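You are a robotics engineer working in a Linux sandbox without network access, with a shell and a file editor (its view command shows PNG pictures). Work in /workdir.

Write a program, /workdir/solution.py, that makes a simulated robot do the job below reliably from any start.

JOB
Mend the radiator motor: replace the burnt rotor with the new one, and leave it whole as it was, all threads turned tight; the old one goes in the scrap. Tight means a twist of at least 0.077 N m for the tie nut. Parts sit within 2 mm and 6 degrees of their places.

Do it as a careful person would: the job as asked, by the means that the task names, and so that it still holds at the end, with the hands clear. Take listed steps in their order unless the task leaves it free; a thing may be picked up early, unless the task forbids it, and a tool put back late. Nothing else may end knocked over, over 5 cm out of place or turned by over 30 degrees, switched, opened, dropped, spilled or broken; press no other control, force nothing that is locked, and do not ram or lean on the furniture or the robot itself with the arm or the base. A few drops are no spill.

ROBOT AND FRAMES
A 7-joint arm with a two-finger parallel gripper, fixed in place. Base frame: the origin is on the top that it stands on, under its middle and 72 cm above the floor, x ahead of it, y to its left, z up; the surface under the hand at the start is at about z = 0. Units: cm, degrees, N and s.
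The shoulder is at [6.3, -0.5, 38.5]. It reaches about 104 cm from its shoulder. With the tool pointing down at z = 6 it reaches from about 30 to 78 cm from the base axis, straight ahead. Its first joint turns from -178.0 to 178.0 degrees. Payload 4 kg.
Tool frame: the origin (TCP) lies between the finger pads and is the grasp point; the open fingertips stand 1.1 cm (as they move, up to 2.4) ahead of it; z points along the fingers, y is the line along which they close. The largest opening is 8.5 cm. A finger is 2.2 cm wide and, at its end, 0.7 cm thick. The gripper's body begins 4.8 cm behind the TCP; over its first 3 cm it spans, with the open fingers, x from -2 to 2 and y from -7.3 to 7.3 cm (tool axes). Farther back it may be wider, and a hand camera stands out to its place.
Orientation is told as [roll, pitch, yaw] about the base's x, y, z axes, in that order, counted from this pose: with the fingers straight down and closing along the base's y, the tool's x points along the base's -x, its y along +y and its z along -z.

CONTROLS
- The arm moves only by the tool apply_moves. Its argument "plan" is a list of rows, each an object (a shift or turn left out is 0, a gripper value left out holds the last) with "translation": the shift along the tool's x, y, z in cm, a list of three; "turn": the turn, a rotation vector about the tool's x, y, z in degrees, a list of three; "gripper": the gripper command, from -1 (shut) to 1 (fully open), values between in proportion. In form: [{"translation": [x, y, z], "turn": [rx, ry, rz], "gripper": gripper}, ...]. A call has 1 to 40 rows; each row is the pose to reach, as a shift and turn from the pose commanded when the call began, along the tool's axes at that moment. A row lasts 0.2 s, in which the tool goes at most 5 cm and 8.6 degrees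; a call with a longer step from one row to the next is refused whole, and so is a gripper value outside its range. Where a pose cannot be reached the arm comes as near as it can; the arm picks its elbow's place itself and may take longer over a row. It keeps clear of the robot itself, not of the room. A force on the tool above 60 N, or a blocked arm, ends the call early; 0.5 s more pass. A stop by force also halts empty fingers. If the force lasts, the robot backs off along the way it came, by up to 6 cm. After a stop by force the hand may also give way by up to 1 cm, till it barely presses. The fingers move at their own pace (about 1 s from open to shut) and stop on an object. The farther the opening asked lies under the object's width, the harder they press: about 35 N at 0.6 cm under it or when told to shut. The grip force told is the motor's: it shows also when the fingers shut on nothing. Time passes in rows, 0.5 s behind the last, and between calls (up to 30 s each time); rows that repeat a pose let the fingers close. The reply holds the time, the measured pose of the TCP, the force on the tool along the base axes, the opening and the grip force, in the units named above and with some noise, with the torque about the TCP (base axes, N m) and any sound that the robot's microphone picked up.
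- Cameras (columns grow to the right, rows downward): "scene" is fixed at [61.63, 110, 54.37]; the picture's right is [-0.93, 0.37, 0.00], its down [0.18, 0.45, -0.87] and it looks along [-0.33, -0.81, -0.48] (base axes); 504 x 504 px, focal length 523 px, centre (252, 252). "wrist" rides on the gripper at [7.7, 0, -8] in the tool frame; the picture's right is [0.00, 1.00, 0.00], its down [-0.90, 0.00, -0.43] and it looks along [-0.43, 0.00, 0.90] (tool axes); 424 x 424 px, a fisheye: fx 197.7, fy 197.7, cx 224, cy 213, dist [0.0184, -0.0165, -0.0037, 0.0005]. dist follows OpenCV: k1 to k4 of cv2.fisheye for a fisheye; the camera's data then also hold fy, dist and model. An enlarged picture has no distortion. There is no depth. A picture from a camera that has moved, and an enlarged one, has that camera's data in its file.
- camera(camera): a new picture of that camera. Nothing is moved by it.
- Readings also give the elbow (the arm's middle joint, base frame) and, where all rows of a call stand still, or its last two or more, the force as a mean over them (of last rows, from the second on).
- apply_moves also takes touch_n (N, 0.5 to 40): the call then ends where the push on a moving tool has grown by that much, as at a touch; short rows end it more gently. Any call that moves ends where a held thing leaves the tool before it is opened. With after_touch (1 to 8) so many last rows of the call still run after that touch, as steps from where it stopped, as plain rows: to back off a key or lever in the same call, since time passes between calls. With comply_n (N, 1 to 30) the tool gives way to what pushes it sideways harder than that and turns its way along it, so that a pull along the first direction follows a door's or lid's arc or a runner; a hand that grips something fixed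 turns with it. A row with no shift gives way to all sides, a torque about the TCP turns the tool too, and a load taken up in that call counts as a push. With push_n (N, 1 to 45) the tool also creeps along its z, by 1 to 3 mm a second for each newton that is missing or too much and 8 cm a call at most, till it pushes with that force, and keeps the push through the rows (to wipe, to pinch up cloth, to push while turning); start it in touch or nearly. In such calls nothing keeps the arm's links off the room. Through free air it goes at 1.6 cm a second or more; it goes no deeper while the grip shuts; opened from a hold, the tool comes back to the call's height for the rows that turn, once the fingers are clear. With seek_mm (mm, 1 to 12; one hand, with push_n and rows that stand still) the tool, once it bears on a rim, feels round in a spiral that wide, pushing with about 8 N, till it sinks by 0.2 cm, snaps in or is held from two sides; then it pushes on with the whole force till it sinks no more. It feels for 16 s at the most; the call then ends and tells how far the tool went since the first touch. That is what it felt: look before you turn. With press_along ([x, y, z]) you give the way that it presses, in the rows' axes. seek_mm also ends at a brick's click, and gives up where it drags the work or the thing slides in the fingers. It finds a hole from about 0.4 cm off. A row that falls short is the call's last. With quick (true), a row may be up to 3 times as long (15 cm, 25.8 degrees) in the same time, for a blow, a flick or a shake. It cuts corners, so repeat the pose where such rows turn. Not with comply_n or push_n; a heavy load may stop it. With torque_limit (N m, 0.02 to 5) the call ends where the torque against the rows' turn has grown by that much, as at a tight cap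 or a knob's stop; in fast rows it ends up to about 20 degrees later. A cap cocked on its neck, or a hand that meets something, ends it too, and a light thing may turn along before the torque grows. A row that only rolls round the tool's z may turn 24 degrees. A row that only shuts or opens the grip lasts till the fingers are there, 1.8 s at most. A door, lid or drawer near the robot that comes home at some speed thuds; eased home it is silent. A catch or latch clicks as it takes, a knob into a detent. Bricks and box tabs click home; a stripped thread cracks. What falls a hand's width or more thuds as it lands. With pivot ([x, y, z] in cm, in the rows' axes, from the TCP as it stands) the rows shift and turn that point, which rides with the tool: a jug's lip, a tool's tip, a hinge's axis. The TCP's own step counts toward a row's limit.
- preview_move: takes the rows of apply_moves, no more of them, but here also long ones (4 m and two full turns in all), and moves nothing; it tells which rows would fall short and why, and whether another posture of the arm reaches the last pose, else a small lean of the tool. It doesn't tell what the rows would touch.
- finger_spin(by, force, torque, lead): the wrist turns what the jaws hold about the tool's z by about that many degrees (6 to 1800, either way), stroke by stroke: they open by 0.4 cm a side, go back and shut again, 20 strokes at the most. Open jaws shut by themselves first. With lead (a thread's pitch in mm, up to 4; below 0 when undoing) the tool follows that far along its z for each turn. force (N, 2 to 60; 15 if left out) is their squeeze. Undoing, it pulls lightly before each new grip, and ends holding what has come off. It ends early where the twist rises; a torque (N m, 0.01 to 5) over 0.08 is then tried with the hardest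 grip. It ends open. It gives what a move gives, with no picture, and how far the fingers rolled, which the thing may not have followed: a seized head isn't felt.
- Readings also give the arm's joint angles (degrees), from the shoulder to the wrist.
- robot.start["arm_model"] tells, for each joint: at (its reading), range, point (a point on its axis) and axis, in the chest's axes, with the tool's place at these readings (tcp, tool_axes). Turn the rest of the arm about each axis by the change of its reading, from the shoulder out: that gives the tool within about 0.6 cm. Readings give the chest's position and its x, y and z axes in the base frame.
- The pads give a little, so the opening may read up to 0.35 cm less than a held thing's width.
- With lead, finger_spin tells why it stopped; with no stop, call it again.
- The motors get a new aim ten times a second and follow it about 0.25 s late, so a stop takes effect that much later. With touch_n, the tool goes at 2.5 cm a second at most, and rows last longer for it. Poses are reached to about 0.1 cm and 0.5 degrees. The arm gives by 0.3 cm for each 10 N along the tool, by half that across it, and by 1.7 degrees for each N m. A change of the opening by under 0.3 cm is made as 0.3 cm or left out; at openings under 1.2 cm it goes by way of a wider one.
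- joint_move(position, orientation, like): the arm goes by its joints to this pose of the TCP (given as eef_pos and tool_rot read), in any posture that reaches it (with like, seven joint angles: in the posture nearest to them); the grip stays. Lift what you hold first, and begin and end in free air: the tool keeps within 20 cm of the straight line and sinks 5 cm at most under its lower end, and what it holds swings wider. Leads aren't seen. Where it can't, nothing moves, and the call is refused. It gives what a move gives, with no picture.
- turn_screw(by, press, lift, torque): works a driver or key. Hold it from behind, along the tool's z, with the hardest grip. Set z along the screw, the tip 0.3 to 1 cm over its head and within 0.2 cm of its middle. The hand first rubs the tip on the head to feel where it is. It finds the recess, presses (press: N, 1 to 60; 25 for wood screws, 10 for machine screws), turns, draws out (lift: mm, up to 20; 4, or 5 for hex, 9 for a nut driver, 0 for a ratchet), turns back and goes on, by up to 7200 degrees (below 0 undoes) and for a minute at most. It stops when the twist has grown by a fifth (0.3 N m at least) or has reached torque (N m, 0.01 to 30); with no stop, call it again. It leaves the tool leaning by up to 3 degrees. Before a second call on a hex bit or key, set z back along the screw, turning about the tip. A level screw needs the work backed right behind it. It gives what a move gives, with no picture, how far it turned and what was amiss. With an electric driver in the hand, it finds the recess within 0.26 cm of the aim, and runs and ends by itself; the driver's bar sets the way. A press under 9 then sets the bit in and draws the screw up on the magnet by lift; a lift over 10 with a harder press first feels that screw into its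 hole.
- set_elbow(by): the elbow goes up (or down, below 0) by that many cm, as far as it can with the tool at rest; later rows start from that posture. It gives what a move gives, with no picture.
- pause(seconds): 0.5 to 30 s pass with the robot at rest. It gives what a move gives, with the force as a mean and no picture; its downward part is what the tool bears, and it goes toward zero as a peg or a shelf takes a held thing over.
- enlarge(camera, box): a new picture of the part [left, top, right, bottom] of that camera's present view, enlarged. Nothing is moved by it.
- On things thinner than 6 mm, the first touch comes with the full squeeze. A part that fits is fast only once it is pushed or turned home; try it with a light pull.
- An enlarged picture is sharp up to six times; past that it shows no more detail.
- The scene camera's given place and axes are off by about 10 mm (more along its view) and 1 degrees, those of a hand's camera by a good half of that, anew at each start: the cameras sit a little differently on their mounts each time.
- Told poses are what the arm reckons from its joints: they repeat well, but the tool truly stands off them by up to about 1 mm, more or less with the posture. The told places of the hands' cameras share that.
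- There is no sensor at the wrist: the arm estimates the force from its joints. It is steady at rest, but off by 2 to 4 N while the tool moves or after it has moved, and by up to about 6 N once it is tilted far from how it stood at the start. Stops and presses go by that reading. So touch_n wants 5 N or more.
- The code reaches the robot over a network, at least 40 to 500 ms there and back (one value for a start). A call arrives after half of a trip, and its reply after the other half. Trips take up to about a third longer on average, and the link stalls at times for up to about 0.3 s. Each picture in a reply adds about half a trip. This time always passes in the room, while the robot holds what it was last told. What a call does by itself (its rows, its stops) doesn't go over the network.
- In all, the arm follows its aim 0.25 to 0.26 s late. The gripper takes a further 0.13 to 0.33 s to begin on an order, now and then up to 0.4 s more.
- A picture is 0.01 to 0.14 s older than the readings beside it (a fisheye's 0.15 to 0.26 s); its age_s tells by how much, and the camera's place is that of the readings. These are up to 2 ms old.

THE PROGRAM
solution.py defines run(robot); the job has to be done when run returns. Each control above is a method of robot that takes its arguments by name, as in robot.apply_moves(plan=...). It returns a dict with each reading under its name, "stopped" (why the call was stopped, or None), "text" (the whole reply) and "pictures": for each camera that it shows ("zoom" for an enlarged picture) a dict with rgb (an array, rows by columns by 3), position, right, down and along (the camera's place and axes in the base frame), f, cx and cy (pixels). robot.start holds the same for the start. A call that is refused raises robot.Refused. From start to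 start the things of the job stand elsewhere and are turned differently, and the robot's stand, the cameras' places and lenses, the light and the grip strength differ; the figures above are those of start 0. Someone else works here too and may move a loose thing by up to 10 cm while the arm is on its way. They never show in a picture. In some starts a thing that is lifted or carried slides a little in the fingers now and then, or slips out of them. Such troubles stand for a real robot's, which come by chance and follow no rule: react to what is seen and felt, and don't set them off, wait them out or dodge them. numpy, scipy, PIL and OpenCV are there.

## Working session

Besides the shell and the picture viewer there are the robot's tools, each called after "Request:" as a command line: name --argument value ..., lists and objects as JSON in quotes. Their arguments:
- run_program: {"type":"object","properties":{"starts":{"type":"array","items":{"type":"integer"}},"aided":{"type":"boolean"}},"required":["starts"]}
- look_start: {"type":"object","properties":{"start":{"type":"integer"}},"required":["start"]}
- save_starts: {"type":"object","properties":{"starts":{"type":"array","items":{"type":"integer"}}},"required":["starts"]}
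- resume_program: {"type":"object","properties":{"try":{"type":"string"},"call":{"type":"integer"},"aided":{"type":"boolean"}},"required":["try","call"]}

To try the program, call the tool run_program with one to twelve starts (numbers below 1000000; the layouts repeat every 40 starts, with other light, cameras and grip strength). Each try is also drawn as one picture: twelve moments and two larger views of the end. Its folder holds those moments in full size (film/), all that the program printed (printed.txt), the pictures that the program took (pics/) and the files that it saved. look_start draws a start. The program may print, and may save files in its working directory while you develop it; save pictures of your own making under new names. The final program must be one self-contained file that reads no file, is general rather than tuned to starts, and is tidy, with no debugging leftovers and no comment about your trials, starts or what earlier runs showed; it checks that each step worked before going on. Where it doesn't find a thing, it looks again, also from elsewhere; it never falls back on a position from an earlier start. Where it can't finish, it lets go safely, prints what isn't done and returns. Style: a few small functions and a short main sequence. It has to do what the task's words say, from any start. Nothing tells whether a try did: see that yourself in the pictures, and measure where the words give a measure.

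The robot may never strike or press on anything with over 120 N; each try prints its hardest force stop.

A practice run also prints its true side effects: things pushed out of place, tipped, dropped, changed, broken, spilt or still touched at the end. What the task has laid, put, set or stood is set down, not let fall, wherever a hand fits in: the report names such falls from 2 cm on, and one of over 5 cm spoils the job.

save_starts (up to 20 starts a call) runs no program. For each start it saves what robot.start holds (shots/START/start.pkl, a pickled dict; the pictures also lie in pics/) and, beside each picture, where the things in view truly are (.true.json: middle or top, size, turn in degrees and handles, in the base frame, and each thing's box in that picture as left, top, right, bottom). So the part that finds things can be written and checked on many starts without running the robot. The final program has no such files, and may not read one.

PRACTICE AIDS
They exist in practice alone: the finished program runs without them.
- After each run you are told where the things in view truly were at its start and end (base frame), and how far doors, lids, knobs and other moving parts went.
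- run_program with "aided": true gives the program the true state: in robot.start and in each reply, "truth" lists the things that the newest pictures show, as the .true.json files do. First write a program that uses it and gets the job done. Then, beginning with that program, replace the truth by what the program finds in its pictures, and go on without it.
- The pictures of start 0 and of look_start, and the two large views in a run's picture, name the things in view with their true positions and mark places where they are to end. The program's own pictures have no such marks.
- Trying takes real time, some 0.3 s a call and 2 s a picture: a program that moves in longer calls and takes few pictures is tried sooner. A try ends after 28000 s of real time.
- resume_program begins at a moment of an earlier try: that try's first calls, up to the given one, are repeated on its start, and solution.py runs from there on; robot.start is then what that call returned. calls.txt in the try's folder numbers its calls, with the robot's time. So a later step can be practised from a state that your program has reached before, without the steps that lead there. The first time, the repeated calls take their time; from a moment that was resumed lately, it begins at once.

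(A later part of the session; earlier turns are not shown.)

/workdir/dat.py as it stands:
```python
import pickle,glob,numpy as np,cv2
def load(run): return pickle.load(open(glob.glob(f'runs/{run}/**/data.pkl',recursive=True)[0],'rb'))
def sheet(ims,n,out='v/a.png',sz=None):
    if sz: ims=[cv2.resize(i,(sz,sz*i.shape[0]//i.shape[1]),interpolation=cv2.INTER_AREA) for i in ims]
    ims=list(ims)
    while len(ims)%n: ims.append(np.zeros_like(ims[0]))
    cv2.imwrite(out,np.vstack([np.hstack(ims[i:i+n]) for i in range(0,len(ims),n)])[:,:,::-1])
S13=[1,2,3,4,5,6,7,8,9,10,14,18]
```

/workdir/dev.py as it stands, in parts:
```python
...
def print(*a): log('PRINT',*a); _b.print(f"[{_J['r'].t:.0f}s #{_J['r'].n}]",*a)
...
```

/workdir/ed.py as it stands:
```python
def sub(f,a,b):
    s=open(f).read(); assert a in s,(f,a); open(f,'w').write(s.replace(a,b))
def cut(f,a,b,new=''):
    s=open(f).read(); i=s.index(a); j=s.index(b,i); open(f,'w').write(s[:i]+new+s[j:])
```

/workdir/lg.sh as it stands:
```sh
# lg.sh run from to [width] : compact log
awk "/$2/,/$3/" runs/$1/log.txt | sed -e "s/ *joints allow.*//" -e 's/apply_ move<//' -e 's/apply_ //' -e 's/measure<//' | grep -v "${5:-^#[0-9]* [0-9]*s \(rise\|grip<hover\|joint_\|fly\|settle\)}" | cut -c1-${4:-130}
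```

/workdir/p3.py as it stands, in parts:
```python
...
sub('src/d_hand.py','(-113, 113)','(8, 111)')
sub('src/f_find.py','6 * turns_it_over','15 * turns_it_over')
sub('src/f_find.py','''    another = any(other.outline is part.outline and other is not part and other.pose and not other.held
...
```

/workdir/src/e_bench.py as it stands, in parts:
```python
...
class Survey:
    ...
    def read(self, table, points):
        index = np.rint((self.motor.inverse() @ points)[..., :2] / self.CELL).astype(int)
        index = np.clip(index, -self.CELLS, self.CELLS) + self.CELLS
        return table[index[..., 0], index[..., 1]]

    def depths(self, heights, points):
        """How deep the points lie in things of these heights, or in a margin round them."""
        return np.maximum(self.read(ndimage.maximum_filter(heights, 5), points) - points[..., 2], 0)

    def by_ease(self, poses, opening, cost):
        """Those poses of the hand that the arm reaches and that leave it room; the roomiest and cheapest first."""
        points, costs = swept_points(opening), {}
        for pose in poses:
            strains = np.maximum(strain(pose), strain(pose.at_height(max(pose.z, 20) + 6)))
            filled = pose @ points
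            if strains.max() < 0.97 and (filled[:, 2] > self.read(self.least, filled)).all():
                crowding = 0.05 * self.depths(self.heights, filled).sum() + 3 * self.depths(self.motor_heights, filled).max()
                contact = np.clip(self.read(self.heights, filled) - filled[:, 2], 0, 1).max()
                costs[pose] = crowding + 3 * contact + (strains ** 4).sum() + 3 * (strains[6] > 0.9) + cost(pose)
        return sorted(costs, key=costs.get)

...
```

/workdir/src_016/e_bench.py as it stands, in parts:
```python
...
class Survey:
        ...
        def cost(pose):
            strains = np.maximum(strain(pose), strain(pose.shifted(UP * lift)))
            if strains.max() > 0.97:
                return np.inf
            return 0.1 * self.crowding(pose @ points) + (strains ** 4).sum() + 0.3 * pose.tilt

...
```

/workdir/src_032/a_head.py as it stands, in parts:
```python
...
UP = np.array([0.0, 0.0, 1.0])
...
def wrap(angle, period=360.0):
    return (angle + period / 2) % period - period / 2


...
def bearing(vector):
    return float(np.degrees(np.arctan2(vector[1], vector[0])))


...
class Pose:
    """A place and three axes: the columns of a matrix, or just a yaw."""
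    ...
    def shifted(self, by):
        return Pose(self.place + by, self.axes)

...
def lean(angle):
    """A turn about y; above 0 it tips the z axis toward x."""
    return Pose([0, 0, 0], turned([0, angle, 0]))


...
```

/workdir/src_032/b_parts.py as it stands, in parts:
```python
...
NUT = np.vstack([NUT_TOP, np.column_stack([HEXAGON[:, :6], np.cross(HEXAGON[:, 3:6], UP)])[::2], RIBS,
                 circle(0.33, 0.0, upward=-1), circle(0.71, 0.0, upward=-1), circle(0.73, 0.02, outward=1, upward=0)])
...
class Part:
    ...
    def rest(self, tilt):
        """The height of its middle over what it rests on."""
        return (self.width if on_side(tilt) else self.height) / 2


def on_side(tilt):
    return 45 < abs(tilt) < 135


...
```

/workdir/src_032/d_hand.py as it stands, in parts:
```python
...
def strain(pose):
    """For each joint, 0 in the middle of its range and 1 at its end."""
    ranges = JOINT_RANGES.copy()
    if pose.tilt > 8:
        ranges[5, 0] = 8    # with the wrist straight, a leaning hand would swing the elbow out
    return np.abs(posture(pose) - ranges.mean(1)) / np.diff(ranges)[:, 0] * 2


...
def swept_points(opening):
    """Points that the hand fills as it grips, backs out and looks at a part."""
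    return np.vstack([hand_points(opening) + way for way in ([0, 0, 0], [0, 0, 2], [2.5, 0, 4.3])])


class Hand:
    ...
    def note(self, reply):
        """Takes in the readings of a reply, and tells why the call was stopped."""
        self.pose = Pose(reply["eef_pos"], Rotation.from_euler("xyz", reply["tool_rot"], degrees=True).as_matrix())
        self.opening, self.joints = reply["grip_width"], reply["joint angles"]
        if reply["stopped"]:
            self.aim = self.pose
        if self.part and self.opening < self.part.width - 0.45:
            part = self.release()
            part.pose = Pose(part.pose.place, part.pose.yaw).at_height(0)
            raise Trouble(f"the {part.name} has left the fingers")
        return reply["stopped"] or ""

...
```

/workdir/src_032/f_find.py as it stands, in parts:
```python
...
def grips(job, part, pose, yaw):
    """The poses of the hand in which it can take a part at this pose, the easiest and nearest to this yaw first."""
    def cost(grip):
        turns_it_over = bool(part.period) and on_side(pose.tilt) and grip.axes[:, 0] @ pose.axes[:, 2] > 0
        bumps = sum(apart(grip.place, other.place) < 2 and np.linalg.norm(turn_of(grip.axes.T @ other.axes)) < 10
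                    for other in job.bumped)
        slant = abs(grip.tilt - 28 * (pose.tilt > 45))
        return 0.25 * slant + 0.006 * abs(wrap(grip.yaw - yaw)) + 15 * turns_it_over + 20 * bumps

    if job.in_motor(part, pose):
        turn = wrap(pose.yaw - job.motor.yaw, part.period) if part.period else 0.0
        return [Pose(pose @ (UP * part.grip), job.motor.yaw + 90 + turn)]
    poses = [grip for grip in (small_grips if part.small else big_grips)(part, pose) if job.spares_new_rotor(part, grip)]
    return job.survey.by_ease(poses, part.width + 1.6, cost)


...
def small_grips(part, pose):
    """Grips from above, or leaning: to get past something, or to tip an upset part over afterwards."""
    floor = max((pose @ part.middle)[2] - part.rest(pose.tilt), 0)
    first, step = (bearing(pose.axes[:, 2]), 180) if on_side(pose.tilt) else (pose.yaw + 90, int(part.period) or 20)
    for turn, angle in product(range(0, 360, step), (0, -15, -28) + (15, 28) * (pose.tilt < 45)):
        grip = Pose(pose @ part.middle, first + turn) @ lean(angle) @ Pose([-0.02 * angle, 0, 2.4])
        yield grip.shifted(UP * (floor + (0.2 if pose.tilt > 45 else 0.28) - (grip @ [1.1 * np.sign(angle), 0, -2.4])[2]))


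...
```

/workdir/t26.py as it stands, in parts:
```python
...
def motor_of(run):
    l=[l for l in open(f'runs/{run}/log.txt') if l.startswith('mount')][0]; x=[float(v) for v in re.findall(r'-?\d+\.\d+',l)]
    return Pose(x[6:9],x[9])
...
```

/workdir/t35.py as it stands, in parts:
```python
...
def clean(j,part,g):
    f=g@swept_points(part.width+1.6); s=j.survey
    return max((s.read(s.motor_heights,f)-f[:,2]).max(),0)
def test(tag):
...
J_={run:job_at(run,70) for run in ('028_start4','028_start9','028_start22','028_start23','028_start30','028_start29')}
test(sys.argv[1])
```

Request:
run_program --starts '[40,55,56,59,61,66,71,77,79,53]'

```text
start 40: the program ran to its end; ended at 1564 s after 476 calls; force stops 0; side effects: none; picture: runs/033_start40/film.png
truly, at the start (base frame, cm): new rotor middle [29.2, 14.9, 5.5], turned 69.0 degrees; brush plate middle [28.0, 39.0, 10.1], turned 90.0 degrees; end cover middle [28.0, 39.0, 11.7], turned 90.0 degrees; tie nut middle [28.0, 33.3, 12.8], turned 90.0 degrees; tie nut middle [28.0, 44.7, 12.8], turned 90.0 degrees; scrap top [32.0, 63.0, 0.4], turned 90.0 degrees; leaflet middle [6.7, 37.3, 13.3], turned 99.0 degrees; old pulley middle [11.0, 66.0, 1.7], turned 90.0 degrees; scrap tray middle [32.0, 63.0, 2.0], turned 90.0 degrees
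truly, at the end (base frame, cm): brush plate middle [28.0, 39.0, 10.1], turned 90.0 degrees; end cover middle [28.0, 39.0, 11.6], turned 90.0 degrees; tie nut middle [28.0, 33.3, 12.8], turned -60.0 degrees; tie nut middle [28.0, 44.7, 12.8], turned -67.0 degrees; burnt rotor middle [32.9, 62.3, 4.0], turned 89.0 degrees; scrap top [32.0, 63.0, 0.4], turned 90.0 degrees; leaflet middle [6.7, 37.3, 13.3], turned 99.0 degrees; old pulley middle [29.2, 14.9, 1.7], turned 69.0 degrees; scrap tray middle [32.0, 63.0, 2.0], turned 90.0 degrees; old pulley middle [11.0, 66.0, 1.7], turned 90.0 degrees
[1563s #476] The motor is mended.

start 55: the program ran to its end; ended at 1576 s after 500 calls; force stops 0; side effects: none; picture: runs/033_start55/film.png
truly, at the start (base frame, cm): new rotor middle [33.3, 25.4, 5.5], turned 121.0 degrees; brush plate middle [33.0, 44.0, 10.1], turned 90.0 degrees; end cover middle [33.0, 44.0, 11.7], turned 90.0 degrees; tie nut middle [33.0, 38.3, 12.8], turned 90.0 degrees; tie nut middle [33.0, 49.7, 12.8], turned 90.0 degrees; scrap top [37.0, 68.0, 0.4], turned 90.0 degrees; old pulley middle [33.3, 25.4, 1.7], turned 121.0 degrees
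truly, at the end (base frame, cm): brush plate middle [33.0, 44.1, 10.1], turned 90.0 degrees; end cover middle [33.1, 44.1, 11.6], turned 90.0 degrees; tie nut middle [33.0, 38.3, 12.8], turned -56.0 degrees; tie nut middle [33.0, 49.7, 12.8], turned -66.0 degrees; burnt rotor middle [38.2, 67.9, 4.0], turned 104.0 degrees; scrap top [37.0, 68.0, 0.4], turned 90.0 degrees; old pulley middle [33.3, 25.4, 1.7], turned 121.0 degrees; leaflet middle [6.9, 39.7, 13.3], turned 110.0 degrees; scrap tray middle [37.0, 68.0, 2.0], turned 90.0 degrees; old pulley middle [16.0, 71.0, 1.7], turned 90.0 degrees
[1576s #500] The motor is mended.

start 56: the program ran to its end; ended at 1485 s after 464 calls; force stops 0; side effects: none; picture: runs/033_start56/film.png
truly, at the start (base frame, cm): new rotor middle [74.4, 16.9, 5.5], turned -150.0 degrees; brush plate middle [51.0, 23.0, 10.1], turned -180.0 degrees; end cover middle [51.0, 23.0, 11.7], turned -180.0 degrees; tie nut middle [56.7, 23.0, 12.8], turned -180.0 degrees; tie nut middle [45.3, 23.0, 12.8], turned -180.0 degrees; scrap top [27.0, 27.0, 0.4], turned 180.0 degrees; scrap tray middle [27.0, 27.0, 2.0], turned 180.0 degrees; old pulley middle [24.0, 6.0, 1.7], turned 180.0 degrees
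truly, at the end (base frame, cm): brush plate middle [51.0, 23.0, 10.1], turned -180.0 degrees; end cover middle [51.0, 23.0, 11.6], turned 180.0 degrees; tie nut middle [56.7, 23.0, 12.8], turned -28.0 degrees; tie nut middle [45.3, 23.0, 12.8], turned 29.0 degrees; burnt rotor middle [26.7, 26.2, 4.0], turned 179.0 degrees; scrap top [27.0, 27.0, 0.4], turned -180.0 degrees; old pulley middle [74.4, 16.9, 1.7], turned -150.0 degrees; leaflet middle [59.4, -12.2, 13.3], turned -177.0 degrees; scrap tray middle [27.0, 27.0, 2.0], turned -180.0 degrees; old pulley middle [24.0, 6.0, 1.7], turned 180.0 degrees
[1485s #464] The motor is mended.

start 59: the program ran to its end; ended at 1472 s after 464 calls; force stops 0; side effects: none; picture: runs/033_start59/film.png
truly, at the start (base frame, cm): new rotor middle [32.9, 18.3, 5.5], turned 59.0 degrees; brush plate middle [43.8, 32.5, 10.1], turned 45.0 degrees; end cover middle [43.8, 32.5, 11.7], turned 45.0 degrees; tie nut middle [39.8, 28.5, 12.8], turned 45.0 degrees; tie nut middle [47.9, 36.6, 12.8], turned 45.0 degrees; scrap top [63.6, 46.7, 0.4], turned 45.0 degrees; leaflet middle [20.4, 47.5, 13.3], turned 36.0 degrees
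truly, at the end (base frame, cm): brush plate middle [43.9, 32.6, 10.1], turned 45.0 degrees; end cover middle [43.9, 32.5, 11.6], turned 45.0 degrees; tie nut middle [39.8, 28.5, 12.8], turned 62.0 degrees; tie nut middle [47.9, 36.6, 12.8], turned 12.0 degrees; burnt rotor middle [64.3, 46.5, 4.0], turned 75.0 degrees; scrap top [63.6, 46.7, 0.4], turned 45.0 degrees; old pulley middle [32.9, 18.3, 1.7], turned 59.0 degrees; leaflet middle [20.4, 47.5, 13.3], turned 36.0 degrees; scrap tray middle [63.6, 46.7, 2.0], turned 45.0 degrees; old pulley middle [50.9, 63.6, 1.7], turned 45.0 degrees
[1472s #464] The motor is mended.

start 61: the program ran to its end; ended at 1567 s after 490 calls; force stops 0; side effects: none; picture: runs/033_start61/film.png
truly, at the start (base frame, cm): new rotor middle [21.0, 23.1, 5.5], turned 107.0 degrees; brush plate middle [28.0, 44.0, 10.1], turned 90.0 degrees; end cover middle [28.0, 44.0, 11.7], turned 90.0 degrees; tie nut middle [28.0, 38.3, 12.8], turned 90.0 degrees; tie nut middle [28.0, 49.7, 12.8], turned 90.0 degrees; scrap top [32.0, 68.0, 0.4], turned 90.0 degrees; old pulley middle [21.0, 23.1, 1.7], turned 107.0 degrees
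truly, at the end (base frame, cm): brush plate middle [28.0, 44.0, 10.1], turned 90.0 degrees; end cover middle [28.1, 44.0, 11.6], turned 90.0 degrees; tie nut middle [28.0, 38.3, 12.8], turned -54.0 degrees; tie nut middle [28.0, 49.7, 12.8], turned -122.0 degrees; burnt rotor middle [33.2, 68.0, 4.0], turned 104.0 degrees; scrap top [32.0, 68.0, 0.4], turned 90.0 degrees; old pulley middle [21.0, 23.1, 1.7], turned 107.0 degrees; leaflet middle [-0.4, 43.7, 13.3], turned 83.0 degrees; scrap tray middle [32.0, 68.0, 2.0], turned 90.0 degrees; old pulley middle [11.0, 71.0, 1.7], turned 90.0 degrees
[1566s #490] The motor is mended.

start 66: the program ran to its end; ended at 1478 s after 510 calls; force stops 0; side effects: none; picture: runs/033_start66/film.png
truly, at the start (base frame, cm): new rotor middle [33.7, 24.5, 5.5], turned 64.0 degrees; brush plate middle [28.0, 44.0, 10.1], turned 90.0 degrees; end cover middle [28.0, 44.0, 11.7], turned 90.0 degrees; tie nut middle [28.0, 38.3, 12.8], turned 90.0 degrees; tie nut middle [28.0, 49.7, 12.8], turned 90.0 degrees; scrap top [32.0, 68.0, 0.4], turned 90.0 degrees; leaflet middle [-7.5, 45.7, 13.3], turned 86.0 degrees; old pulley middle [11.0, 71.0, 1.7], turned 90.0 degrees
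truly, at the end (base frame, cm): brush plate middle [28.0, 43.9, 10.1], turned 90.0 degrees; end cover middle [28.0, 44.0, 11.6], turned 90.0 degrees; tie nut middle [28.0, 38.3, 12.8], turned -56.0 degrees; tie nut middle [28.0, 49.7, 12.8], turned -62.0 degrees; burnt rotor middle [34.1, 67.8, 4.0], turned 104.0 degrees; scrap top [32.0, 68.0, 0.4], turned 90.0 degrees; old pulley middle [33.7, 24.5, 1.7], turned 64.0 degrees; leaflet middle [-7.5, 45.7, 13.3], turned 86.0 degrees; scrap tray middle [32.0, 68.0, 2.0], turned 90.0 degrees; old pulley middle [11.0, 71.0, 1.7], turned 90.0 degrees
[1188s #421] screw_on: the fingers did not close on the second tie nut
[1478s #510] The motor is mended.

start 71: the program ran to its end; ended at 1534 s after 501 calls; force stops 0; side effects: none; picture: runs/033_start71/film.png
truly, at the start (base frame, cm): new rotor middle [35.0, 7.5, 5.5], turned 14.0 degrees; brush plate middle [58.0, 18.4, 10.1], turned 45.0 degrees; end cover middle [58.0, 18.4, 11.7], turned 45.0 degrees; tie nut middle [54.0, 14.4, 12.8], turned 45.0 degrees; tie nut middle [62.0, 22.4, 12.8], turned 45.0 degrees; scrap top [77.8, 32.5, 0.4], turned 45.0 degrees; old pulley middle [35.0, 7.5, 1.7], turned 14.0 degrees; leaflet middle [32.3, 33.2, 13.3], turned 45.0 degrees
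truly, at the end (base frame, cm): brush plate middle [58.0, 18.4, 10.1], turned 45.0 degrees; end cover middle [58.0, 18.4, 11.6], turned 45.0 degrees; tie nut middle [54.0, 14.4, 12.8], turned 137.0 degrees; tie nut middle [62.0, 22.4, 12.8], turned -106.0 degrees; burnt rotor middle [78.0, 31.9, 4.0], turned 73.0 degrees; scrap top [77.8, 32.5, 0.4], turned 45.0 degrees; old pulley middle [35.0, 7.5, 1.7], turned 14.0 degrees; leaflet middle [32.3, 33.2, 13.3], turned 45.0 degrees; scrap tray middle [77.8, 32.5, 2.0], turned 45.0 degrees; old pulley middle [65.1, 49.5, 1.7], turned 45.0 degrees
[1534s #501] The motor is mended.

start 77: the program ran to its end; ended at 1530 s after 468 calls; force stops 0; side effects: none; picture: runs/033_start77/film.png
truly, at the start (base frame, cm): new rotor middle [36.0, 5.9, 5.5], turned 40.0 degrees; brush plate middle [58.0, 18.4, 10.1], turned 45.0 degrees; end cover middle [58.0, 18.4, 11.7], turned 45.0 degrees; tie nut middle [54.0, 14.4, 12.8], turned 45.0 degrees; tie nut middle [62.0, 22.4, 12.8], turned 45.0 degrees; scrap top [77.8, 32.5, 0.4], turned 45.0 degrees; old pulley middle [36.0, 5.9, 1.7], turned 40.0 degrees; leaflet middle [35.9, 37.9, 13.3], turned 47.0 degrees
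truly, at the end (base frame, cm): brush plate middle [58.0, 18.4, 10.1], turned 45.0 degrees; end cover middle [58.0, 18.5, 11.6], turned 45.0 degrees; tie nut middle [54.0, 14.4, 12.8], turned 142.0 degrees; tie nut middle [62.0, 22.4, 12.8], turned -107.0 degrees; burnt rotor middle [78.8, 31.7, 4.0], turned 74.0 degrees; scrap top [77.8, 32.5, 0.4], turned 45.0 degrees; old pulley middle [36.0, 5.9, 1.7], turned 40.0 degrees; leaflet middle [35.9, 37.9, 13.3], turned 47.0 degrees; scrap tray middle [77.8, 32.5, 2.0], turned 45.0 degrees; old pulley middle [65.1, 49.5, 1.7], turned 45.0 degrees
[1530s #468] The motor is mended.

start 79: the program ran to its end; ended at 1420 s after 464 calls; force stops 0; side effects: none; picture: runs/033_start79/film.png
truly, at the start (base frame, cm): new rotor middle [16.8, 30.3, 5.5], turned 25.0 degrees; brush plate middle [36.8, 39.6, 10.1], turned 45.0 degrees; end cover middle [36.8, 39.6, 11.7], turned 45.0 degrees; tie nut middle [32.7, 35.6, 12.8], turned 45.0 degrees; tie nut middle [40.8, 43.6, 12.8], turned 45.0 degrees; scrap top [56.6, 53.7, 0.4], turned 45.0 degrees; leaflet middle [5.1, 53.0, 13.3], turned 31.0 degrees; old pulley middle [16.8, 30.3, 1.7], turned 25.0 degrees
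truly, at the end (base frame, cm): brush plate middle [36.8, 39.6, 10.1], turned 45.0 degrees; end cover middle [36.8, 39.6, 11.6], turned 45.0 degrees; tie nut middle [32.7, 35.6, 12.8], turned -108.0 degrees; tie nut middle [40.8, 43.6, 12.8], turned 78.0 degrees; burnt rotor middle [54.9, 49.4, 4.0], turned -7.0 degrees; scrap top [56.5, 53.7, 0.4], turned 45.0 degrees; scrap tray middle [56.5, 53.7, 2.0], turned 45.0 degrees; old pulley middle [16.8, 30.3, 1.7], turned 25.0 degrees; old pulley middle [43.8, 70.7, 1.7], turned 45.0 degrees; leaflet middle [5.1, 53.0, 13.3], turned 31.0 degrees
[1420s #464] The motor is mended.

start 53: the program ran to its end; ended at 1562 s after 462 calls; force stops 0; side effects: none; picture: runs/033_start53/film.png
truly, at the start (base frame, cm): new rotor middle [70.5, 11.0, 5.5], turned 161.0 degrees; brush plate middle [51.0, 23.0, 10.1], turned 180.0 degrees; end cover middle [51.0, 23.0, 11.7], turned 180.0 degrees; tie nut middle [56.7, 23.0, 12.8], turned 180.0 degrees; tie nut middle [45.3, 23.0, 12.8], turned 180.0 degrees; scrap top [27.0, 27.0, 0.4], turned 180.0 degrees; leaflet middle [47.3, -12.3, 13.3], turned -178.0 degrees
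truly, at the end (base frame, cm): brush plate middle [51.0, 23.0, 10.1], turned 180.0 degrees; end cover middle [51.0, 23.0, 11.6], turned -180.0 degrees; tie nut middle [56.7, 23.0, 12.8], turned -24.0 degrees; tie nut middle [45.3, 23.0, 12.8], turned 27.0 degrees; burnt rotor middle [26.7, 25.9, 4.0], turned 179.0 degrees; scrap top [27.0, 27.0, 0.4], turned 180.0 degrees; old pulley middle [70.5, 11.0, 1.7], turned 161.0 degrees; leaflet middle [47.3, -12.3, 13.3], turned -178.0 degrees; scrap tray middle [27.0, 27.0, 2.0], turned 180.0 degrees; old pulley middle [24.0, 6.0, 1.7], turned 180.0 degrees
[1562s #462] The motor is mended.
```

```bash
cd /workdir; grep -n "===== screw_on second" runs/033_start66/log.txt; sh lg.sh 033_start66 "===== screw_on second" "insert" 150 | head -50
```

```text
412:===== screw_on second tie nut real 771
===== screw_on second tie nut real 771
#416 1181s approach<fly m[-13.53 7.37 7.09] y88.5 t0.3 F[-0 1 1] w2.83 q[0 -66] 
   RECOG second tie nut fit 0.86 m[-13.61 4.78 0.08] y118.7 t0.0 tie nut
#418 1182s grip<straddle<take_hold m[-13.53 7.37 7.11] y88.5 t0.3 F[-0 1 1] w2.83 q[0 -66] 
#419 1185s approach<straddle m[-13.59 4.80 4.35] y88.5 t0.3 F[-1 1 1] w2.83 q[0 -63] 
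#420 1186s approach<straddle m[-13.62 4.77 2.71] y88.5 t0.3 F[-1 1 1] w2.83 q[0 -63] 
#421 1188s grip<take_hold<pick m[-13.62 4.77 2.71] y88.5 t0.3 F[-1 1 1] w0.0 q[0 -63] 
PRINT screw_on: the fingers did not close on the second tie nut
#422 1189s grip m[-13.63 4.77 2.70] y88.5 t0.3 F[-1 1 1] w1.48 q[0 -63] 
#429 1206s approach<fly m[-13.57 7.32 7.10] y88.6 t0.1 F[-1 1 0] w2.79 q[-0 -66] 
   RECOG second tie nut fit -0.09 m[-13.12 3.43 0.68] y-179.3 t90.0 tie nut
   RECOG second tie nut fit 0.84 m[-11.12 11.78 -0.01] y119.9 t0.0 tie nut
   RECOG second tie nut fit 0.85 m[-11.12 11.77 0.00] y119.9 t0.0 tie nut
   RECOG second tie nut fit 0.00 m[5.65 -0.07 12.64] y147.3 t0.0 tie nut
   RECOG second tie nut fit 0.54 m[8.11 1.51 0.50] y131.2 t90.0 tie nut
   RECOG second tie nut fit -0.15 m[8.20 1.52 1.44] y133.0 t90.0 tie nut
   RECOG second tie nut fit 0.35 m[-2.82 37.11 0.56] y176.5 t90.0 tie nut
#459 1227s approach<fly m[-11.09 14.26 6.99] y90.2 t0.1 F[2 2 2] w2.79 q[0 -76] 
   RECOG second tie nut fit 0.87 m[-11.11 11.71 0.07] y119.0 t0.0 tie nut
#461 1229s grip<straddle<take_hold m[-11.08 14.26 7.01] y90.2 t0.1 F[2 2 2] w2.79 q[-0 -76] 
#462 1231s approach<straddle m[-11.11 11.72 4.35] y89.2 t0.2 F[-1 2 0] w2.79 q[-0 -74] 
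#463 1233s approach<straddle m[-11.08 11.73 2.71] y89.2 t0.1 F[-1 2 0] w2.79 q[-0 -73] 
#464 1234s grip<take_hold<pick m[-11.09 11.73 2.71] y89.2 t0.1 F[-1 2 0] w1.2 q[-0 -73] 
#465 1235s pick<pick_squarely m[-11.10 11.70 3.24] y89.2 t0.1 F[0 1 0] w1.2 q[-0 -73] 
#467 1237s follow<carry m[-11.14 11.67 17.12] y89.2 t0.2 F[-0 2 -1] w1.2 q[0 -72] 
#468 1238s follow<carry m[-5.70 -0.01 17.07] y89.7 t0.2 F[-2 2 -1] w1.2 q[-2 -62] 
#469 1239s follow<carry m[-5.68 0.00 17.08] y90.2 t0.2 F[-0 1 -2] w1.2 q[-2 -61] 
   HELD second tie nut [-0.07 0.08 -2.64] moved [-0.05 0.06 -0.00] turned [0.2 0.5 -0.2] share 0.73 tie nut
#471 1241s insert<screw_on m[-5.59 0.00 17.07] y90.2 t0.7 F[-2 1 -1] w1.2 q[-2 -61] 
```

```bash
cd /workdir && grep -h "LEANT\|REFUSED\|ELBOW" runs/033_*/log.txt | cut -c1-140 | awk '{print $1,$3,$4,$NF}' | sort | uniq -c | sort -rn | head -20; grep -n "TOUCH" runs/030_start75/log.txt | cut -c1-150 | head -20; cat runs/033_start66/printed.txt | head
```

```text
89:#76 294s apply_ move<lower<set_aside m[5.66 -12.01 2.69] y178.0 t0.1 F[-3 2 1] w1.21 q[10 38] stopped in row 9: TOUCH
190:#213 649s apply_ move<lower<set_aside m[-14.79 -10.79 5.32] y60.2 t0.5 F[-1 4 -1] w3.01 q[3 -66] stopped in row 9: TOUCH
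215:#239 692s apply_ move<lower<set_aside m[5.70 -10.85 2.63] y90.2 t0.1 F[-0 2 1] w1.8 q[-1 -61] stopped in row 9: TOUCH
240:#265 738s apply_ move<lower<set_aside m[15.22 10.77 2.67] y90.0 t0.3 F[-0 2 1] w5.39 q[0 -83] stopped in row 9: TOUCH
266:#292 786s apply_ move<scrap m[23.96 -4.21 9.50] y104.9 t30.0 F[-2 4 -5] w2.67 q[13 -85] stopped in row 19: TOUCH
295:#323 835s apply_ move<lower<insert m[-0.08 0.00 11.69] y90.2 t0.9 F[-2 2 -3] w2.64 q[0 -68] stopped in row 9: TOUCH
322:#351 881s apply_ move<lower<insert m[-0.05 0.04 11.94] y90.1 t0.2 F[-1 2 -1] w5.39 q[-0 -69] stopped in row 9: TOUCH
377:#408 970s apply_ move<lower<insert m[-0.02 0.14 14.86] y90.0 t0.8 F[-3 2 0] w3.01 q[-6 -76] stopped in row 9: TOUCH
426:#460 1060s apply_ move<lower<insert m[5.66 0.01 15.64] y90.1 t0.4 F[-2 2 -1] w1.21 q[8 -64] stopped in row 9: TOUCH
481:#516 1333s apply_ move<lower<insert m[-5.74 -0.05 15.69] y90.1 t0.3 F[-2 2 0] w1.21 q[2 -63] stopped in row 7: TOUCH
[1188s #421] screw_on: the fingers did not close on the second tie nut
[1478s #510] The motor is mended.
```

```bash
cd /workdir && for r in 019 020 021 022 023 024 025 027 028 030 033; do n=$(ls -d runs/${r}_* 2>/dev/null | wc -l); echo "== $r n=$n"; for d in runs/${r}_*; do if grep -q "left the fingers" $d/printed.txt 2>/dev/null && ! grep -q DRILL $d/printed.txt; then echo "$d: $(grep -h 'left the fingers' $d/printed.txt | sed -e 's/ has left the fingers//' -e 's/\[.*\] //' | tr '\n' ';') -> $(tail -1 $d/printed.txt | cut -c1-60)"; fi; done; done 2>/dev/null | head -60
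```

```text
== 019 n=4
== 020 n=2
== 021 n=1
== 022 n=12
runs/022_start8: fit: the end cover; -> [1480s #513] The motor is mended.
== 023 n=1
== 024 n=12
runs/024_start11: park: the brush plate; -> [1500s #481] The motor is mended.
runs/024_start12: fit: the end cover; -> [1553s #490] The motor is mended.
runs/024_start2: fit: the spacer; -> [1638s #589] The motor is mended.
== 025 n=4
== 027 n=12
runs/027_start2: park: the first tie nut; -> [1517s #485] The motor is mended.
runs/027_start4: park: the first tie nut; -> [700s #222] Not done: park brush plate, scrap burnt rotor, f
runs/027_start6: fit: the end cover; -> [1466s #516] The motor is mended.
== 028 n=12
runs/028_start22: fit: the end cover; -> [1521s #481] The motor is mended.
== 030 n=12
runs/030_start40: park: the second tie nut; -> [1597s #542] Not done: screw_on second tie nut
runs/030_start53: park: the end cover;park: the end cover; -> [1660s #523] The motor is mended.
runs/030_start73: park: the first tie nut; -> [1706s #604] The motor is mended.
== 033 n=10
```

```bash
cd /workdir && ls runs | sed 's/_.*//' | sort | uniq -c | awk '{printf "%s:%s ",$2,$1}'; echo; grep -il "rotor.*left the fingers\|rotor.*slipped\|rotor.*lost" runs/*/printed.txt | head; echo; grep -h -i "leaves\|left the tool\|slid\|slip" runs/*/log.txt 2>/dev/null | sed -e 's/.*q\[[^]]*\]//' | cut -c1-120 | sort | uniq -c | sort -rn | head; echo; grep -h "HELD.*rotor" runs/02[4-9]*/log.txt runs/03*/log.txt | awk '{print $0}' | cut -c1-120 | awk '{ if ($10+0>0.1 || $10+0<-0.1) print}' | head -20
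```

```text
002:1 004:1 005:1 006:1 007:1 008:1 009:1 010:1 011:1 012:1 013:12 014:2 015:4 016:12 017:12 018:1 019:4 020:2 021:1 022:12 023:1 024:12 025:4 026:5 027:12 028:12 029:1 030:12 031:1 032:1 033:10 

     68  the held thing left the tool (practice drop)
      4  stopped in row 2: the held thing left the tool; the commanded pose is now the measured one
      3  stopped in row 4: the held thing left the tool; the commanded pose is now the measured one
      2  the held thing left the tool; the commanded pose is now the measured one heard: thud
      2  stopped in row 7: the held thing left the tool; the commanded pose is now the measured one heard: thud
      2  stopped in row 6: the held thing left the tool; the commanded pose is now the measured one heard: thud
      2  stopped in row 3: the held thing left the tool; the commanded pose is now the measured one
      2  stopped in row 1: the held thing left the tool; the commanded pose is now the measured one
      2  stopped in row 10: the held thing left the tool; the commanded pose is now the measured one
      1 spinNone t=55.8 p=[28.01, 44.72, 15.06] rot=[-0.2, -0.3, -101.2] F=[-1.0, -0.4, -1.1] T=[0.03, -0.22, 0.07] w=1.94 gf=0.

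   HELD new rotor [0.01 0.03 -10.74] moved [0.05 0.03 -0.58] turned [0.2 -0.4 0.0] share 0.65 rotor err[-0.01 0.06 -0.06
   HELD new rotor [0.13 0.02 -10.08] moved [0.16 0.03 0.13] turned [-0.2 -1.3 0.0] share 0.68 rotor
```

```bash
cd /workdir && grep -h "DRILL" runs/*/printed.txt | sed -e 's/\[[0-9]*s #[0-9]*\] //' | awk '{print}' | cut -c1-100 | sort | head -90
```

```text
DRILL brush plate #2999 t=0.4 [-3.0 16.3 0.8] t180 FAILED 169s
DRILL end cover #2298 t=0.4 [-3.3 -19.4 -69.9] t0 FAILED 434s
DRILL first tie nut #100 askew [-16.2 -12.7 0.5] t0 OK 48s
DRILL first tie nut #101 askew [3.7 -16.7 0.5] t180 OK 640s
DRILL first tie nut #105 askew [-0.0 -13.4 0.5] t0 OK 45s
DRILL first tie nut #105 askew [-11.8 -7.8 0.5] t0 OK 62s
DRILL first tie nut #105 askew [-12.2 -14.1 0.5] t0 OK 46s
DRILL first tie nut #107 askew [10.7 -10.2 0.5] t0 OK 53s
DRILL first tie nut #146 t=0.3 [2.2 -3.4 12.9] t0 OK 75s
DRILL first tie nut #149 t=0.7 [-6.0 -8.3 0.5] t0 OK 110s
DRILL first tie nut #149 t=0.7 [-7.7 -13.0 0.5] t180 OK 198s
DRILL first tie nut #151 t=0.2 [6.9 -3.4 1.3] t0 FAILED 717s
DRILL first tie nut #178 t=0.7 [-0.7 -9.5 0.5] t0 OK 94s
DRILL first tie nut #226 askew [7.9 18.8 0.5] t0 OK 98s
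DRILL first tie nut #256 askew [12.2 -10.5 0.5] t0 OK 64s
DRILL first tie nut #294 askew [-11.0 -15.1 0.5] t0 OK 43s
DRILL first tie nut #302 t=0.9 [12.6 6.7 0.5] t0 OK 54s
DRILL first tie nut #303 t=0.9 [13.5 -9.9 0.5] t180 OK 297s
DRILL first tie nut #318 askew [-15.8 -12.7 0.5] t0 OK 44s
DRILL first tie nut #338 t=0.7 [-7.8 -8.1 0.5] t0 OK 100s
DRILL first tie nut #363 t=0.3 [2.4 -3.3 12.9] t0 OK 73s
DRILL first tie nut #579 t=0.6 [4.9 -7.9 0.5] t0 OK 95s
DRILL first tie nut #654 askew [-33.6 -89.1 -71.5] t180 FAILED 279s
DRILL floor spacer [-2.0 -39.6 -71.5] t180
DRILL floor spacer [3.3 -16.4 -71.5] t0
DRILL spacer #1180 askew [15.6 20.6 0.5] t180 OK 127s
DRILL spacer #1389 askew [-0.1 -43.2 -71.1] t90 FAILED 1155s
DRILL spacer #460 askew [-12.5 -3.0 0.5] t180 OK 108s
DRILL spacer #522 askew [-7.1 -15.3 0.5] t0 OK 44s
DRILL spacer #540 t=0.7 [-10.4 -5.9 0.5] t180 OK 69s
DRILL spacer #566 t=0.6 [-1.1 -13.9 0.5] t0 OK 107s
DRILL spacer #582 askew [-10.6 -10.8 0.5] t180 OK 53s
DRILL spacer #663 askew [-11.5 6.5 0.5] t0 OK 108s
DRILL spacer #673 askew [0.2 -13.7 0.5] t180 OK 70s
DRILL spacer #693 askew [-12.3 -15.1 0.5] t0 OK 45s
DRILL spacer #765 t=0.5 [-9.0 11.8 0.5] t0 OK 92s
DRILL spacer #865 askew [-7.4 15.4 0.9] t90 OK 180s
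```

```bash
cd /workdir && grep -l Traceback runs/02[2-9]*/log.txt runs/03*/log.txt; cat > t38.py <<'E'
exec(open('t35.py').read().replace("test(sys.argv[1])",""))
def mk(step_nut,leans):
    def small_grips(part, pose):
        floor = max((pose @ part.middle)[2] - part.rest(pose.tilt), 0)
        first, step = (bearing(pose.axes[:, 2]), 180) if on_side(pose.tilt) else (pose.yaw + 90, step_nut if part.period else 20)
        for turn, angle in product(range(0, 360, step), leans):
            grip = Pose(pose @ part.middle, first + turn) @ lean(angle) @ Pose([-0.02 * angle, 0, 2.4])
            yield grip.shifted(UP * (floor + (0.2 if pose.tilt > 45 else 0.28) - (grip @ [1.1 * np.sign(angle), 0, -2.4])[2]))
    return small_grips
import rec
for st,le in((60,(0,-15,-28)),(60,(0,-15,-28,15,28)),(20,(0,-15,-28,15,28)),(60,(0,-15,-28,-40,15,28)),(20,(0,-15,-28,-40,15,28))):
    rec.__dict__['small_grips']=mk(st,le); test(f'{st}{le}')
E
time python t38.py
```

```text
runs/025_start1/log.txt
runs/025_start27/log.txt
runs/025_start9/log.txt
60(0, -15, -28) | nut bench n102 any 0.92 clean5 0.83 first 0.75 | nut plate n18 any 0.56 clean5 0.39 first 0.22 | spacer bench n97 any 0.96 clean5 0.91 first 0.82 | spacer plate n23 any 0.74 clean5 0.65 first 0.52
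60(0, -15, -28, 15, 28) | nut bench n102 any 0.93 clean5 0.86 first 0.76 | nut plate n18 any 0.67 clean5 0.39 first 0.28 | spacer bench n97 any 0.96 clean5 0.91 first 0.86 | spacer plate n23 any 0.74 clean5 0.70 first 0.35
20(0, -15, -28, 15, 28) | nut bench n102 any 0.95 clean5 0.93 first 0.87 | nut plate n18 any 0.83 clean5 0.50 first 0.22 | spacer bench n97 any 0.96 clean5 0.91 first 0.86 | spacer plate n23 any 0.74 clean5 0.70 first 0.35
60(0, -15, -28, -40, 15, 28) | nut bench n102 any 0.93 clean5 0.88 first 0.76 | nut plate n18 any 0.72 clean5 0.44 first 0.28 | spacer bench n97 any 0.97 clean5 0.91 first 0.86 | spacer plate n23 any 0.74 clean5 0.70 first 0.35
20(0, -15, -28, -40, 15, 28) | nut bench n102 any 0.95 clean5 0.93 first 0.87 | nut plate n18 any 0.83 clean5 0.50 first 0.22 | spacer bench n97 any 0.97 clean5 0.91 first 0.86 | spacer plate n23 any 0.74 clean5 0.70 first 0.35
real	3m19.120s
user	3m18.694s
sys	0m0.167s
```

```bash
cd /workdir && python - <<'E'
from ed import *
sub('src/f_find.py',"(pose.yaw + 90, int(part.period) or 20)\n","(pose.yaw + 90, 20)\n")
sub('src/f_find.py',"""        slant = abs(grip.tilt - 28 * (pose.tilt > 45))
        return 0.25 * slant + 0.006 * abs(wrap(grip.yaw - yaw)) + 15 * turns_it_over + 20 * bumps
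""","""        by_corners = part.outline is NUT and not on_side(pose.tilt) and abs(wrap(grip.yaw - pose.yaw - 90, 60)) > 10
        slant = abs(grip.tilt - 28 * (pose.tilt > 45))
        return 0.25 * slant + 0.006 * abs(wrap(grip.yaw - yaw)) + 4 * by_corners + 15 * turns_it_over + 20 * bumps
""")
E
python t35.py c3 & 
mkdir -p /tmp/alt && cp -r src rec.py dat.py t26.py t32.py t35.py /tmp/alt/ && ln -sfn /workdir/runs /tmp/alt/runs && cd /tmp/alt && sed -i 's/crowding + 3 \* contact/crowding + 8 * contact/' src/e_bench.py && python t35.py c8; wait; cat /workdir/t26.py | head -30
```

```text
c3 | nut bench n102 any 0.95 clean5 0.93 first 0.83 | nut plate n18 any 0.83 clean5 0.50 first 0.22 | spacer bench n97 any 0.96 clean5 0.91 first 0.86 | spacer plate n23 any 0.74 clean5 0.70 first 0.35
c8 | nut bench n102 any 0.95 clean5 0.93 first 0.87 | nut plate n18 any 0.83 clean5 0.50 first 0.28 | spacer bench n97 any 0.96 clean5 0.91 first 0.86 | spacer plate n23 any 0.74 clean5 0.70 first 0.39
from rec import *
import sys,re
def motor_of(run):
    l=[l for l in open(f'runs/{run}/log.txt') if l.startswith('mount')][0]; x=[float(v) for v in re.findall(r'-?\d+\.\d+',l)]
    return Pose(x[6:9],x[9])
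def survey_of(run,n):
    d=[d for d in recs(run) if d['n']==n][0]; m=motor_of(run); v=view(d); s=Survey(v,m)
    for t in d['truth']:
        if t['name'] in('tie nut','end cover','white spacer','brush plate','new rotor') and 'centre' in t and apart(t['centre'],m.place)>7:
            s.know(np.array(t['centre']),max(t['size'][:2])/2+1,t['size'][2])
    s.size_up(); return s,v,d
def pic(s,v):
    im=v.flatten(s.motor,s.CELLS,s.CELL)[0].clip(0,255).astype(np.uint8)
    h=cv2.applyColorMap((np.sqrt(s.heights/30)*255).astype(np.uint8),cv2.COLORMAP_TURBO)[:,:,::-1]
    return [np.ascontiguousarray(np.rot90(cv2.resize(a,None,fx=2,fy=2,interpolation=cv2.INTER_NEAREST)))[40:420,10:510] for a in(im,h)]
if __name__=='__main__':
    ims=[]
    for a in sys.argv[1:]:
        run,n=a.split(':'); ims+=pic(*survey_of(run,int(n))[:2])
    sheet(ims,2)
```

```bash
cd /workdir && cat > t39.py <<'E'
exec(open('t35.py').read().replace("test(sys.argv[1])",""))
rng=np.random.default_rng(1)
for run in J_:
    j=J_[run]
    for k in range(5):
        part=j.parts[0]
        while True:
            xy=rng.uniform([-9,-6.5],[9,6.5])
            if np.hypot(*xy)>5.4 and not(abs(xy[0])<6.7 and abs(xy[1])<3.7): break
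        p=j.motor@Pose([*xy,0.8],rng.uniform(0,360))
        G=grips(j,part,p,j.motor.yaw+90); s=j.survey
        def info(g):
            P=swept_points(2.8); f=g@P; d=s.read(s.motor_heights,f)-f[:,2]; i=d.argmax()
            return f"y{wrap(g.yaw-j.motor.yaw):.0f} t{g.tilt:.0f} d{d[i]:.1f} at{np.round(P[i],1)}"
        print(run[9:],np.round(xy,1),len(G),*( [info(G[0]),'| best',int(np.argmin([clean(j,part,g) for g in G])),info(min(G,key=lambda g:clean(j,part,g)))] if G else []))
E
python t39.py
```

```text
4 [0.2 5.9] 0
4 [ 8.1 -2.4] 1 y-38 t0 d1.5 at[-10.2  -1.5   7.3] | best 0 y-38 t0 d1.5 at[-10.2  -1.5   7.3]
4 [ 0.9 -6.1] 2 y-79 t15 d0.8 at[-8.6  0.   7.3] | best 1 y-79 t28 d-0.3 at[ 1.2  1.4 -2.4]
4 [8.7 6. ] 19 y11 t0 d1.5 at[-10.2  -1.5   7.3] | best 10 y91 t0 d-0.3 at[-1.2  2.2 -2.4]
4 [-6.1  6.1] 0
9 [-6.9  1.6] 0
9 [2.  5.4] 0
9 [-7.9  1.8] 0
9 [-6.3  4.2] 5 y136 t0 d3.0 at[-8.6 -1.5  7.3] | best 2 y116 t28 d-0.3 at[ 1.2 -1.4 -2.4]
9 [ 5.2 -4. ] 0
22 [-5.6 -5.4] 8 y-122 t15 d0.4 at[-10.2   1.5   7.3] | best 1 y58 t15 d-0.3 at[-1.2 -1.4 -2.4]
22 [6.5 4.9] 3 y60 t0 d2.5 at[-4.  -1.5  7.3] | best 2 y80 t15 d0.7 at[-7.1  0.   7.3]
22 [-4.1 -6.4] 10 y-118 t15 d0.8 at[-8.6  0.   7.3] | best 1 y62 t15 d-0.6 at[ 0.   1.4 -2.4]
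22 [4.  4.4] 0
22 [5.5 6. ] 7 y84 t15 d0.3 at[-8.6 -1.5  7.3] | best 4 y-96 t28 d-0.3 at[-1.2 -1.4 -2.4]
23 [-8.6  2.3] 6 y161 t15 d1.1 at[-5.6  1.5  7.3] | best 3 y-39 t15 d0.2 at[ 5.7 -0.6  8.2]
23 [5.9 5. ] 5 y68 t0 d2.5 at[-4.  -1.5  7.3] | best 2 y-92 t28 d-0.3 at[-1.2 -1.4 -2.4]
23 [-5.2  4.3] 0
23 [ 5.9 -4.4] 3 y-75 t28 d-0.3 at[ 1.2  1.4 -2.4] | best 0 y-75 t28 d-0.3 at[ 1.2  1.4 -2.4]
23 [-8.9 -3.1] 2 y-138 t0 d2.5 at[-4.   0.   7.3] | best 0 y-138 t0 d2.5 at[-4.   0.   7.3]
30 [-7.1  1.7] 0
30 [-5.5  6.4] 11 y118 t15 d0.4 at[-10.2  -1.5   7.3] | best 3 y98 t28 d-0.3 at[ 1.2 -1.4 -2.4]
30 [-4.4 -5.5] 7 y-117 t0 d3.0 at[-7.1  0.   7.3] | best 1 y63 t28 d-0.3 at[-1.2  1.4 -2.4]
30 [-2.4 -5.1] 0
30 [8.5 3.6] 15 y15 t15 d-0.3 at[-7.1 -1.5  7.3] | best 0 y15 t15 d-0.3 at[-7.1 -1.5  7.3]
29 [7.5 2.5] 0
29 [-7.6 -0.2] 0
29 [-6.3  6. ] 13 y115 t15 d0.3 at[-8.6  1.5  7.3] | best 1 y95 t28 d-0.3 at[ 1.2 -1.4 -2.4]
29 [-3.7  4.5] 0
29 [ 4.2 -4.1] 0
```

```bash
cd /workdir && python - <<'E'
from ed import *
cut('src/e_bench.py',"                crowding = 0.05 *","        return sorted(costs","""                crowding = 0.05 * self.depths(self.heights, filled).sum() + 2 * self.depths(self.motor_heights, filled).max()
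                contact = sum(weight * np.clip(self.read(heights, filled) - filled[:, 2], 0, 1).max()
                              for weight, heights in ((3, self.heights), (10, self.motor_heights)))
                costs[pose] = crowding + contact + (strains ** 4).sum() + 3 * (strains[6] > 0.9) + cost(pose)
""")
E
python t39.py | awk '$0~/best/' & python t35.py new; wait
```

```text
4 [ 8.1 -2.4] 1 y-38 t0 d1.5 at[-10.2  -1.5   7.3] | best 0 y-38 t0 d1.5 at[-10.2  -1.5   7.3]
4 [ 0.9 -6.1] 2 y-79 t28 d-0.3 at[ 1.2  1.4 -2.4] | best 0 y-79 t28 d-0.3 at[ 1.2  1.4 -2.4]
4 [8.7 6. ] 19 y11 t0 d1.5 at[-10.2  -1.5   7.3] | best 3 y91 t0 d-0.3 at[-1.2  2.2 -2.4]
9 [-6.3  4.2] 5 y116 t28 d-0.3 at[ 1.2 -1.4 -2.4] | best 0 y116 t28 d-0.3 at[ 1.2 -1.4 -2.4]
22 [-5.6 -5.4] 8 y58 t15 d-0.3 at[-1.2 -1.4 -2.4] | best 0 y58 t15 d-0.3 at[-1.2 -1.4 -2.4]
22 [6.5 4.9] 3 y60 t0 d2.5 at[-4.  -1.5  7.3] | best 2 y80 t15 d0.7 at[-7.1  0.   7.3]
22 [-4.1 -6.4] 10 y62 t15 d-0.6 at[ 0.   1.4 -2.4] | best 0 y62 t15 d-0.6 at[ 0.   1.4 -2.4]
22 [5.5 6. ] 7 y84 t15 d0.3 at[-8.6 -1.5  7.3] | best 3 y-96 t28 d-0.3 at[-1.2 -1.4 -2.4]
23 [-8.6  2.3] 6 y161 t15 d1.1 at[-5.6  1.5  7.3] | best 1 y-39 t15 d0.2 at[ 5.7 -0.6  8.2]
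23 [5.9 5. ] 5 y-92 t28 d-0.3 at[-1.2 -1.4 -2.4] | best 0 y-92 t28 d-0.3 at[-1.2 -1.4 -2.4]
23 [ 5.9 -4.4] 3 y-75 t28 d-0.3 at[ 1.2  1.4 -2.4] | best 0 y-75 t28 d-0.3 at[ 1.2  1.4 -2.4]
23 [-8.9 -3.1] 2 y-138 t0 d2.5 at[-4.   0.   7.3] | best 0 y-138 t0 d2.5 at[-4.   0.   7.3]
30 [-5.5  6.4] 11 y118 t15 d0.4 at[-10.2  -1.5   7.3] | best 2 y-62 t15 d-0.6 at[ 0.   1.4 -2.4]
30 [-4.4 -5.5] 7 y63 t28 d-0.3 at[-1.2  1.4 -2.4] | best 0 y63 t28 d-0.3 at[-1.2  1.4 -2.4]
30 [8.5 3.6] 15 y15 t15 d-0.3 at[-7.1 -1.5  7.3] | best 0 y15 t15 d-0.3 at[-7.1 -1.5  7.3]
29 [-6.3  6. ] 13 y115 t15 d0.3 at[-8.6  1.5  7.3] | best 1 y95 t28 d-0.3 at[ 1.2 -1.4 -2.4]
new | nut bench n102 any 0.95 clean5 0.93 first 0.91 | nut plate n18 any 0.83 clean5 0.50 first 0.39 | spacer bench n97 any 0.96 clean5 0.92 first 0.89 | spacer plate n23 any 0.74 clean5 0.70 first 0.52
```

```bash
cd /workdir && python - <<'E'
from rec import *
from t26 import motor_of
import glob
seen=set()
for r in sorted(glob.glob('runs/0[23]*_start*')):
    try: m=motor_of(r[5:])
    except Exception: continue
    k=(round(m.place[0]/2),round(m.place[1]/2),round(m.yaw/10))
    if k in seen: continue
    seen.add(k)
    print(r[5:],np.round(m.place[:2]),round(m.yaw),[round(float(strain(m@Pose([x,y,38],90)).max()),2) for x,y in ((0,0),(12,-9),(-12,-9),(0,10))])
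E
```

```text
020_start0 [28. 39.] 90 [0.47, 0.68, 0.44, 0.43]
020_start2 [ 52. -20.] 135 [0.53, 0.46, 0.85, 0.49]
022_start1 [28. 54.] 90 [0.65, 1.18, 0.55, 0.6]
022_start10 [58. 18.] 45 [0.6, 1.18, 0.52, 0.54]
022_start14 [33. 44.] 90 [0.54, 0.99, 0.5, 0.49]
022_start27 [33. 39.] 90 [0.49, 0.76, 0.47, 0.45]
022_start3 [51. 23.] -180 [0.53, 0.48, 0.88, 0.49]
022_start39 [37. 39.] -135 [0.52, 0.43, 0.79, 0.56]
022_start4 [30. 40.] -135 [0.48, 0.45, 0.7, 0.52]
022_start5 [51. 26.] 45 [0.54, 0.9, 0.46, 0.52]
022_start7 [44. 33.] 45 [0.52, 0.78, 0.43, 0.57]
022_start8 [51. 18.] 45 [0.51, 0.78, 0.45, 0.47]
022_start9 [44. 33.] 45 [0.52, 0.78, 0.43, 0.57]
024_start11 [ 52. -20.] 135 [0.53, 0.46, 0.85, 0.49]
024_start12 [51. 23.] 180 [0.53, 0.48, 0.87, 0.49]
024_start15 [33. 44.] 90 [0.54, 1.01, 0.5, 0.49]
024_start17 [28. 49.] 90 [0.57, 1.18, 0.5, 0.53]
024_start18 [23. 54.] 90 [0.62, 1.18, 0.52, 0.59]
024_start21 [28. 44.] 90 [0.51, 0.81, 0.47, 0.47]
024_start27 [33. 39.] 90 [0.49, 0.75, 0.47, 0.45]
026_start39 [37. 39.] -135 [0.52, 0.43, 0.79, 0.56]
027_start20 [ 54. -18.] 0 [0.54, 0.89, 0.47, 0.5]
027_start30 [23. 49.] 90 [0.54, 0.96, 0.47, 0.51]
027_start4 [30. 40.] -135 [0.48, 0.45, 0.7, 0.52]
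028_start32 [51. 23.] -180 [0.53, 0.48, 0.87, 0.49]
030_start40 [28. 39.] 90 [0.47, 0.69, 0.44, 0.44]
030_start43 [51. 23.] 180 [0.53, 0.48, 0.88, 0.49]
030_start45 [51. 25.] 45 [0.54, 0.89, 0.46, 0.52]
030_start48 [51. 18.] 45 [0.51, 0.78, 0.45, 0.47]
030_start53 [51. 23.] 180 [0.53, 0.48, 0.87, 0.49]
030_start73 [23. 54.] 90 [0.62, 1.18, 0.51, 0.58]
030_start75 [23. 44.] 90 [0.49, 0.74, 0.44, 0.48]
033_start53 [51. 23.] -180 [0.53, 0.48, 0.87, 0.49]
033_start71 [58. 18.] 45 [0.6, 1.18, 0.52, 0.54]
```

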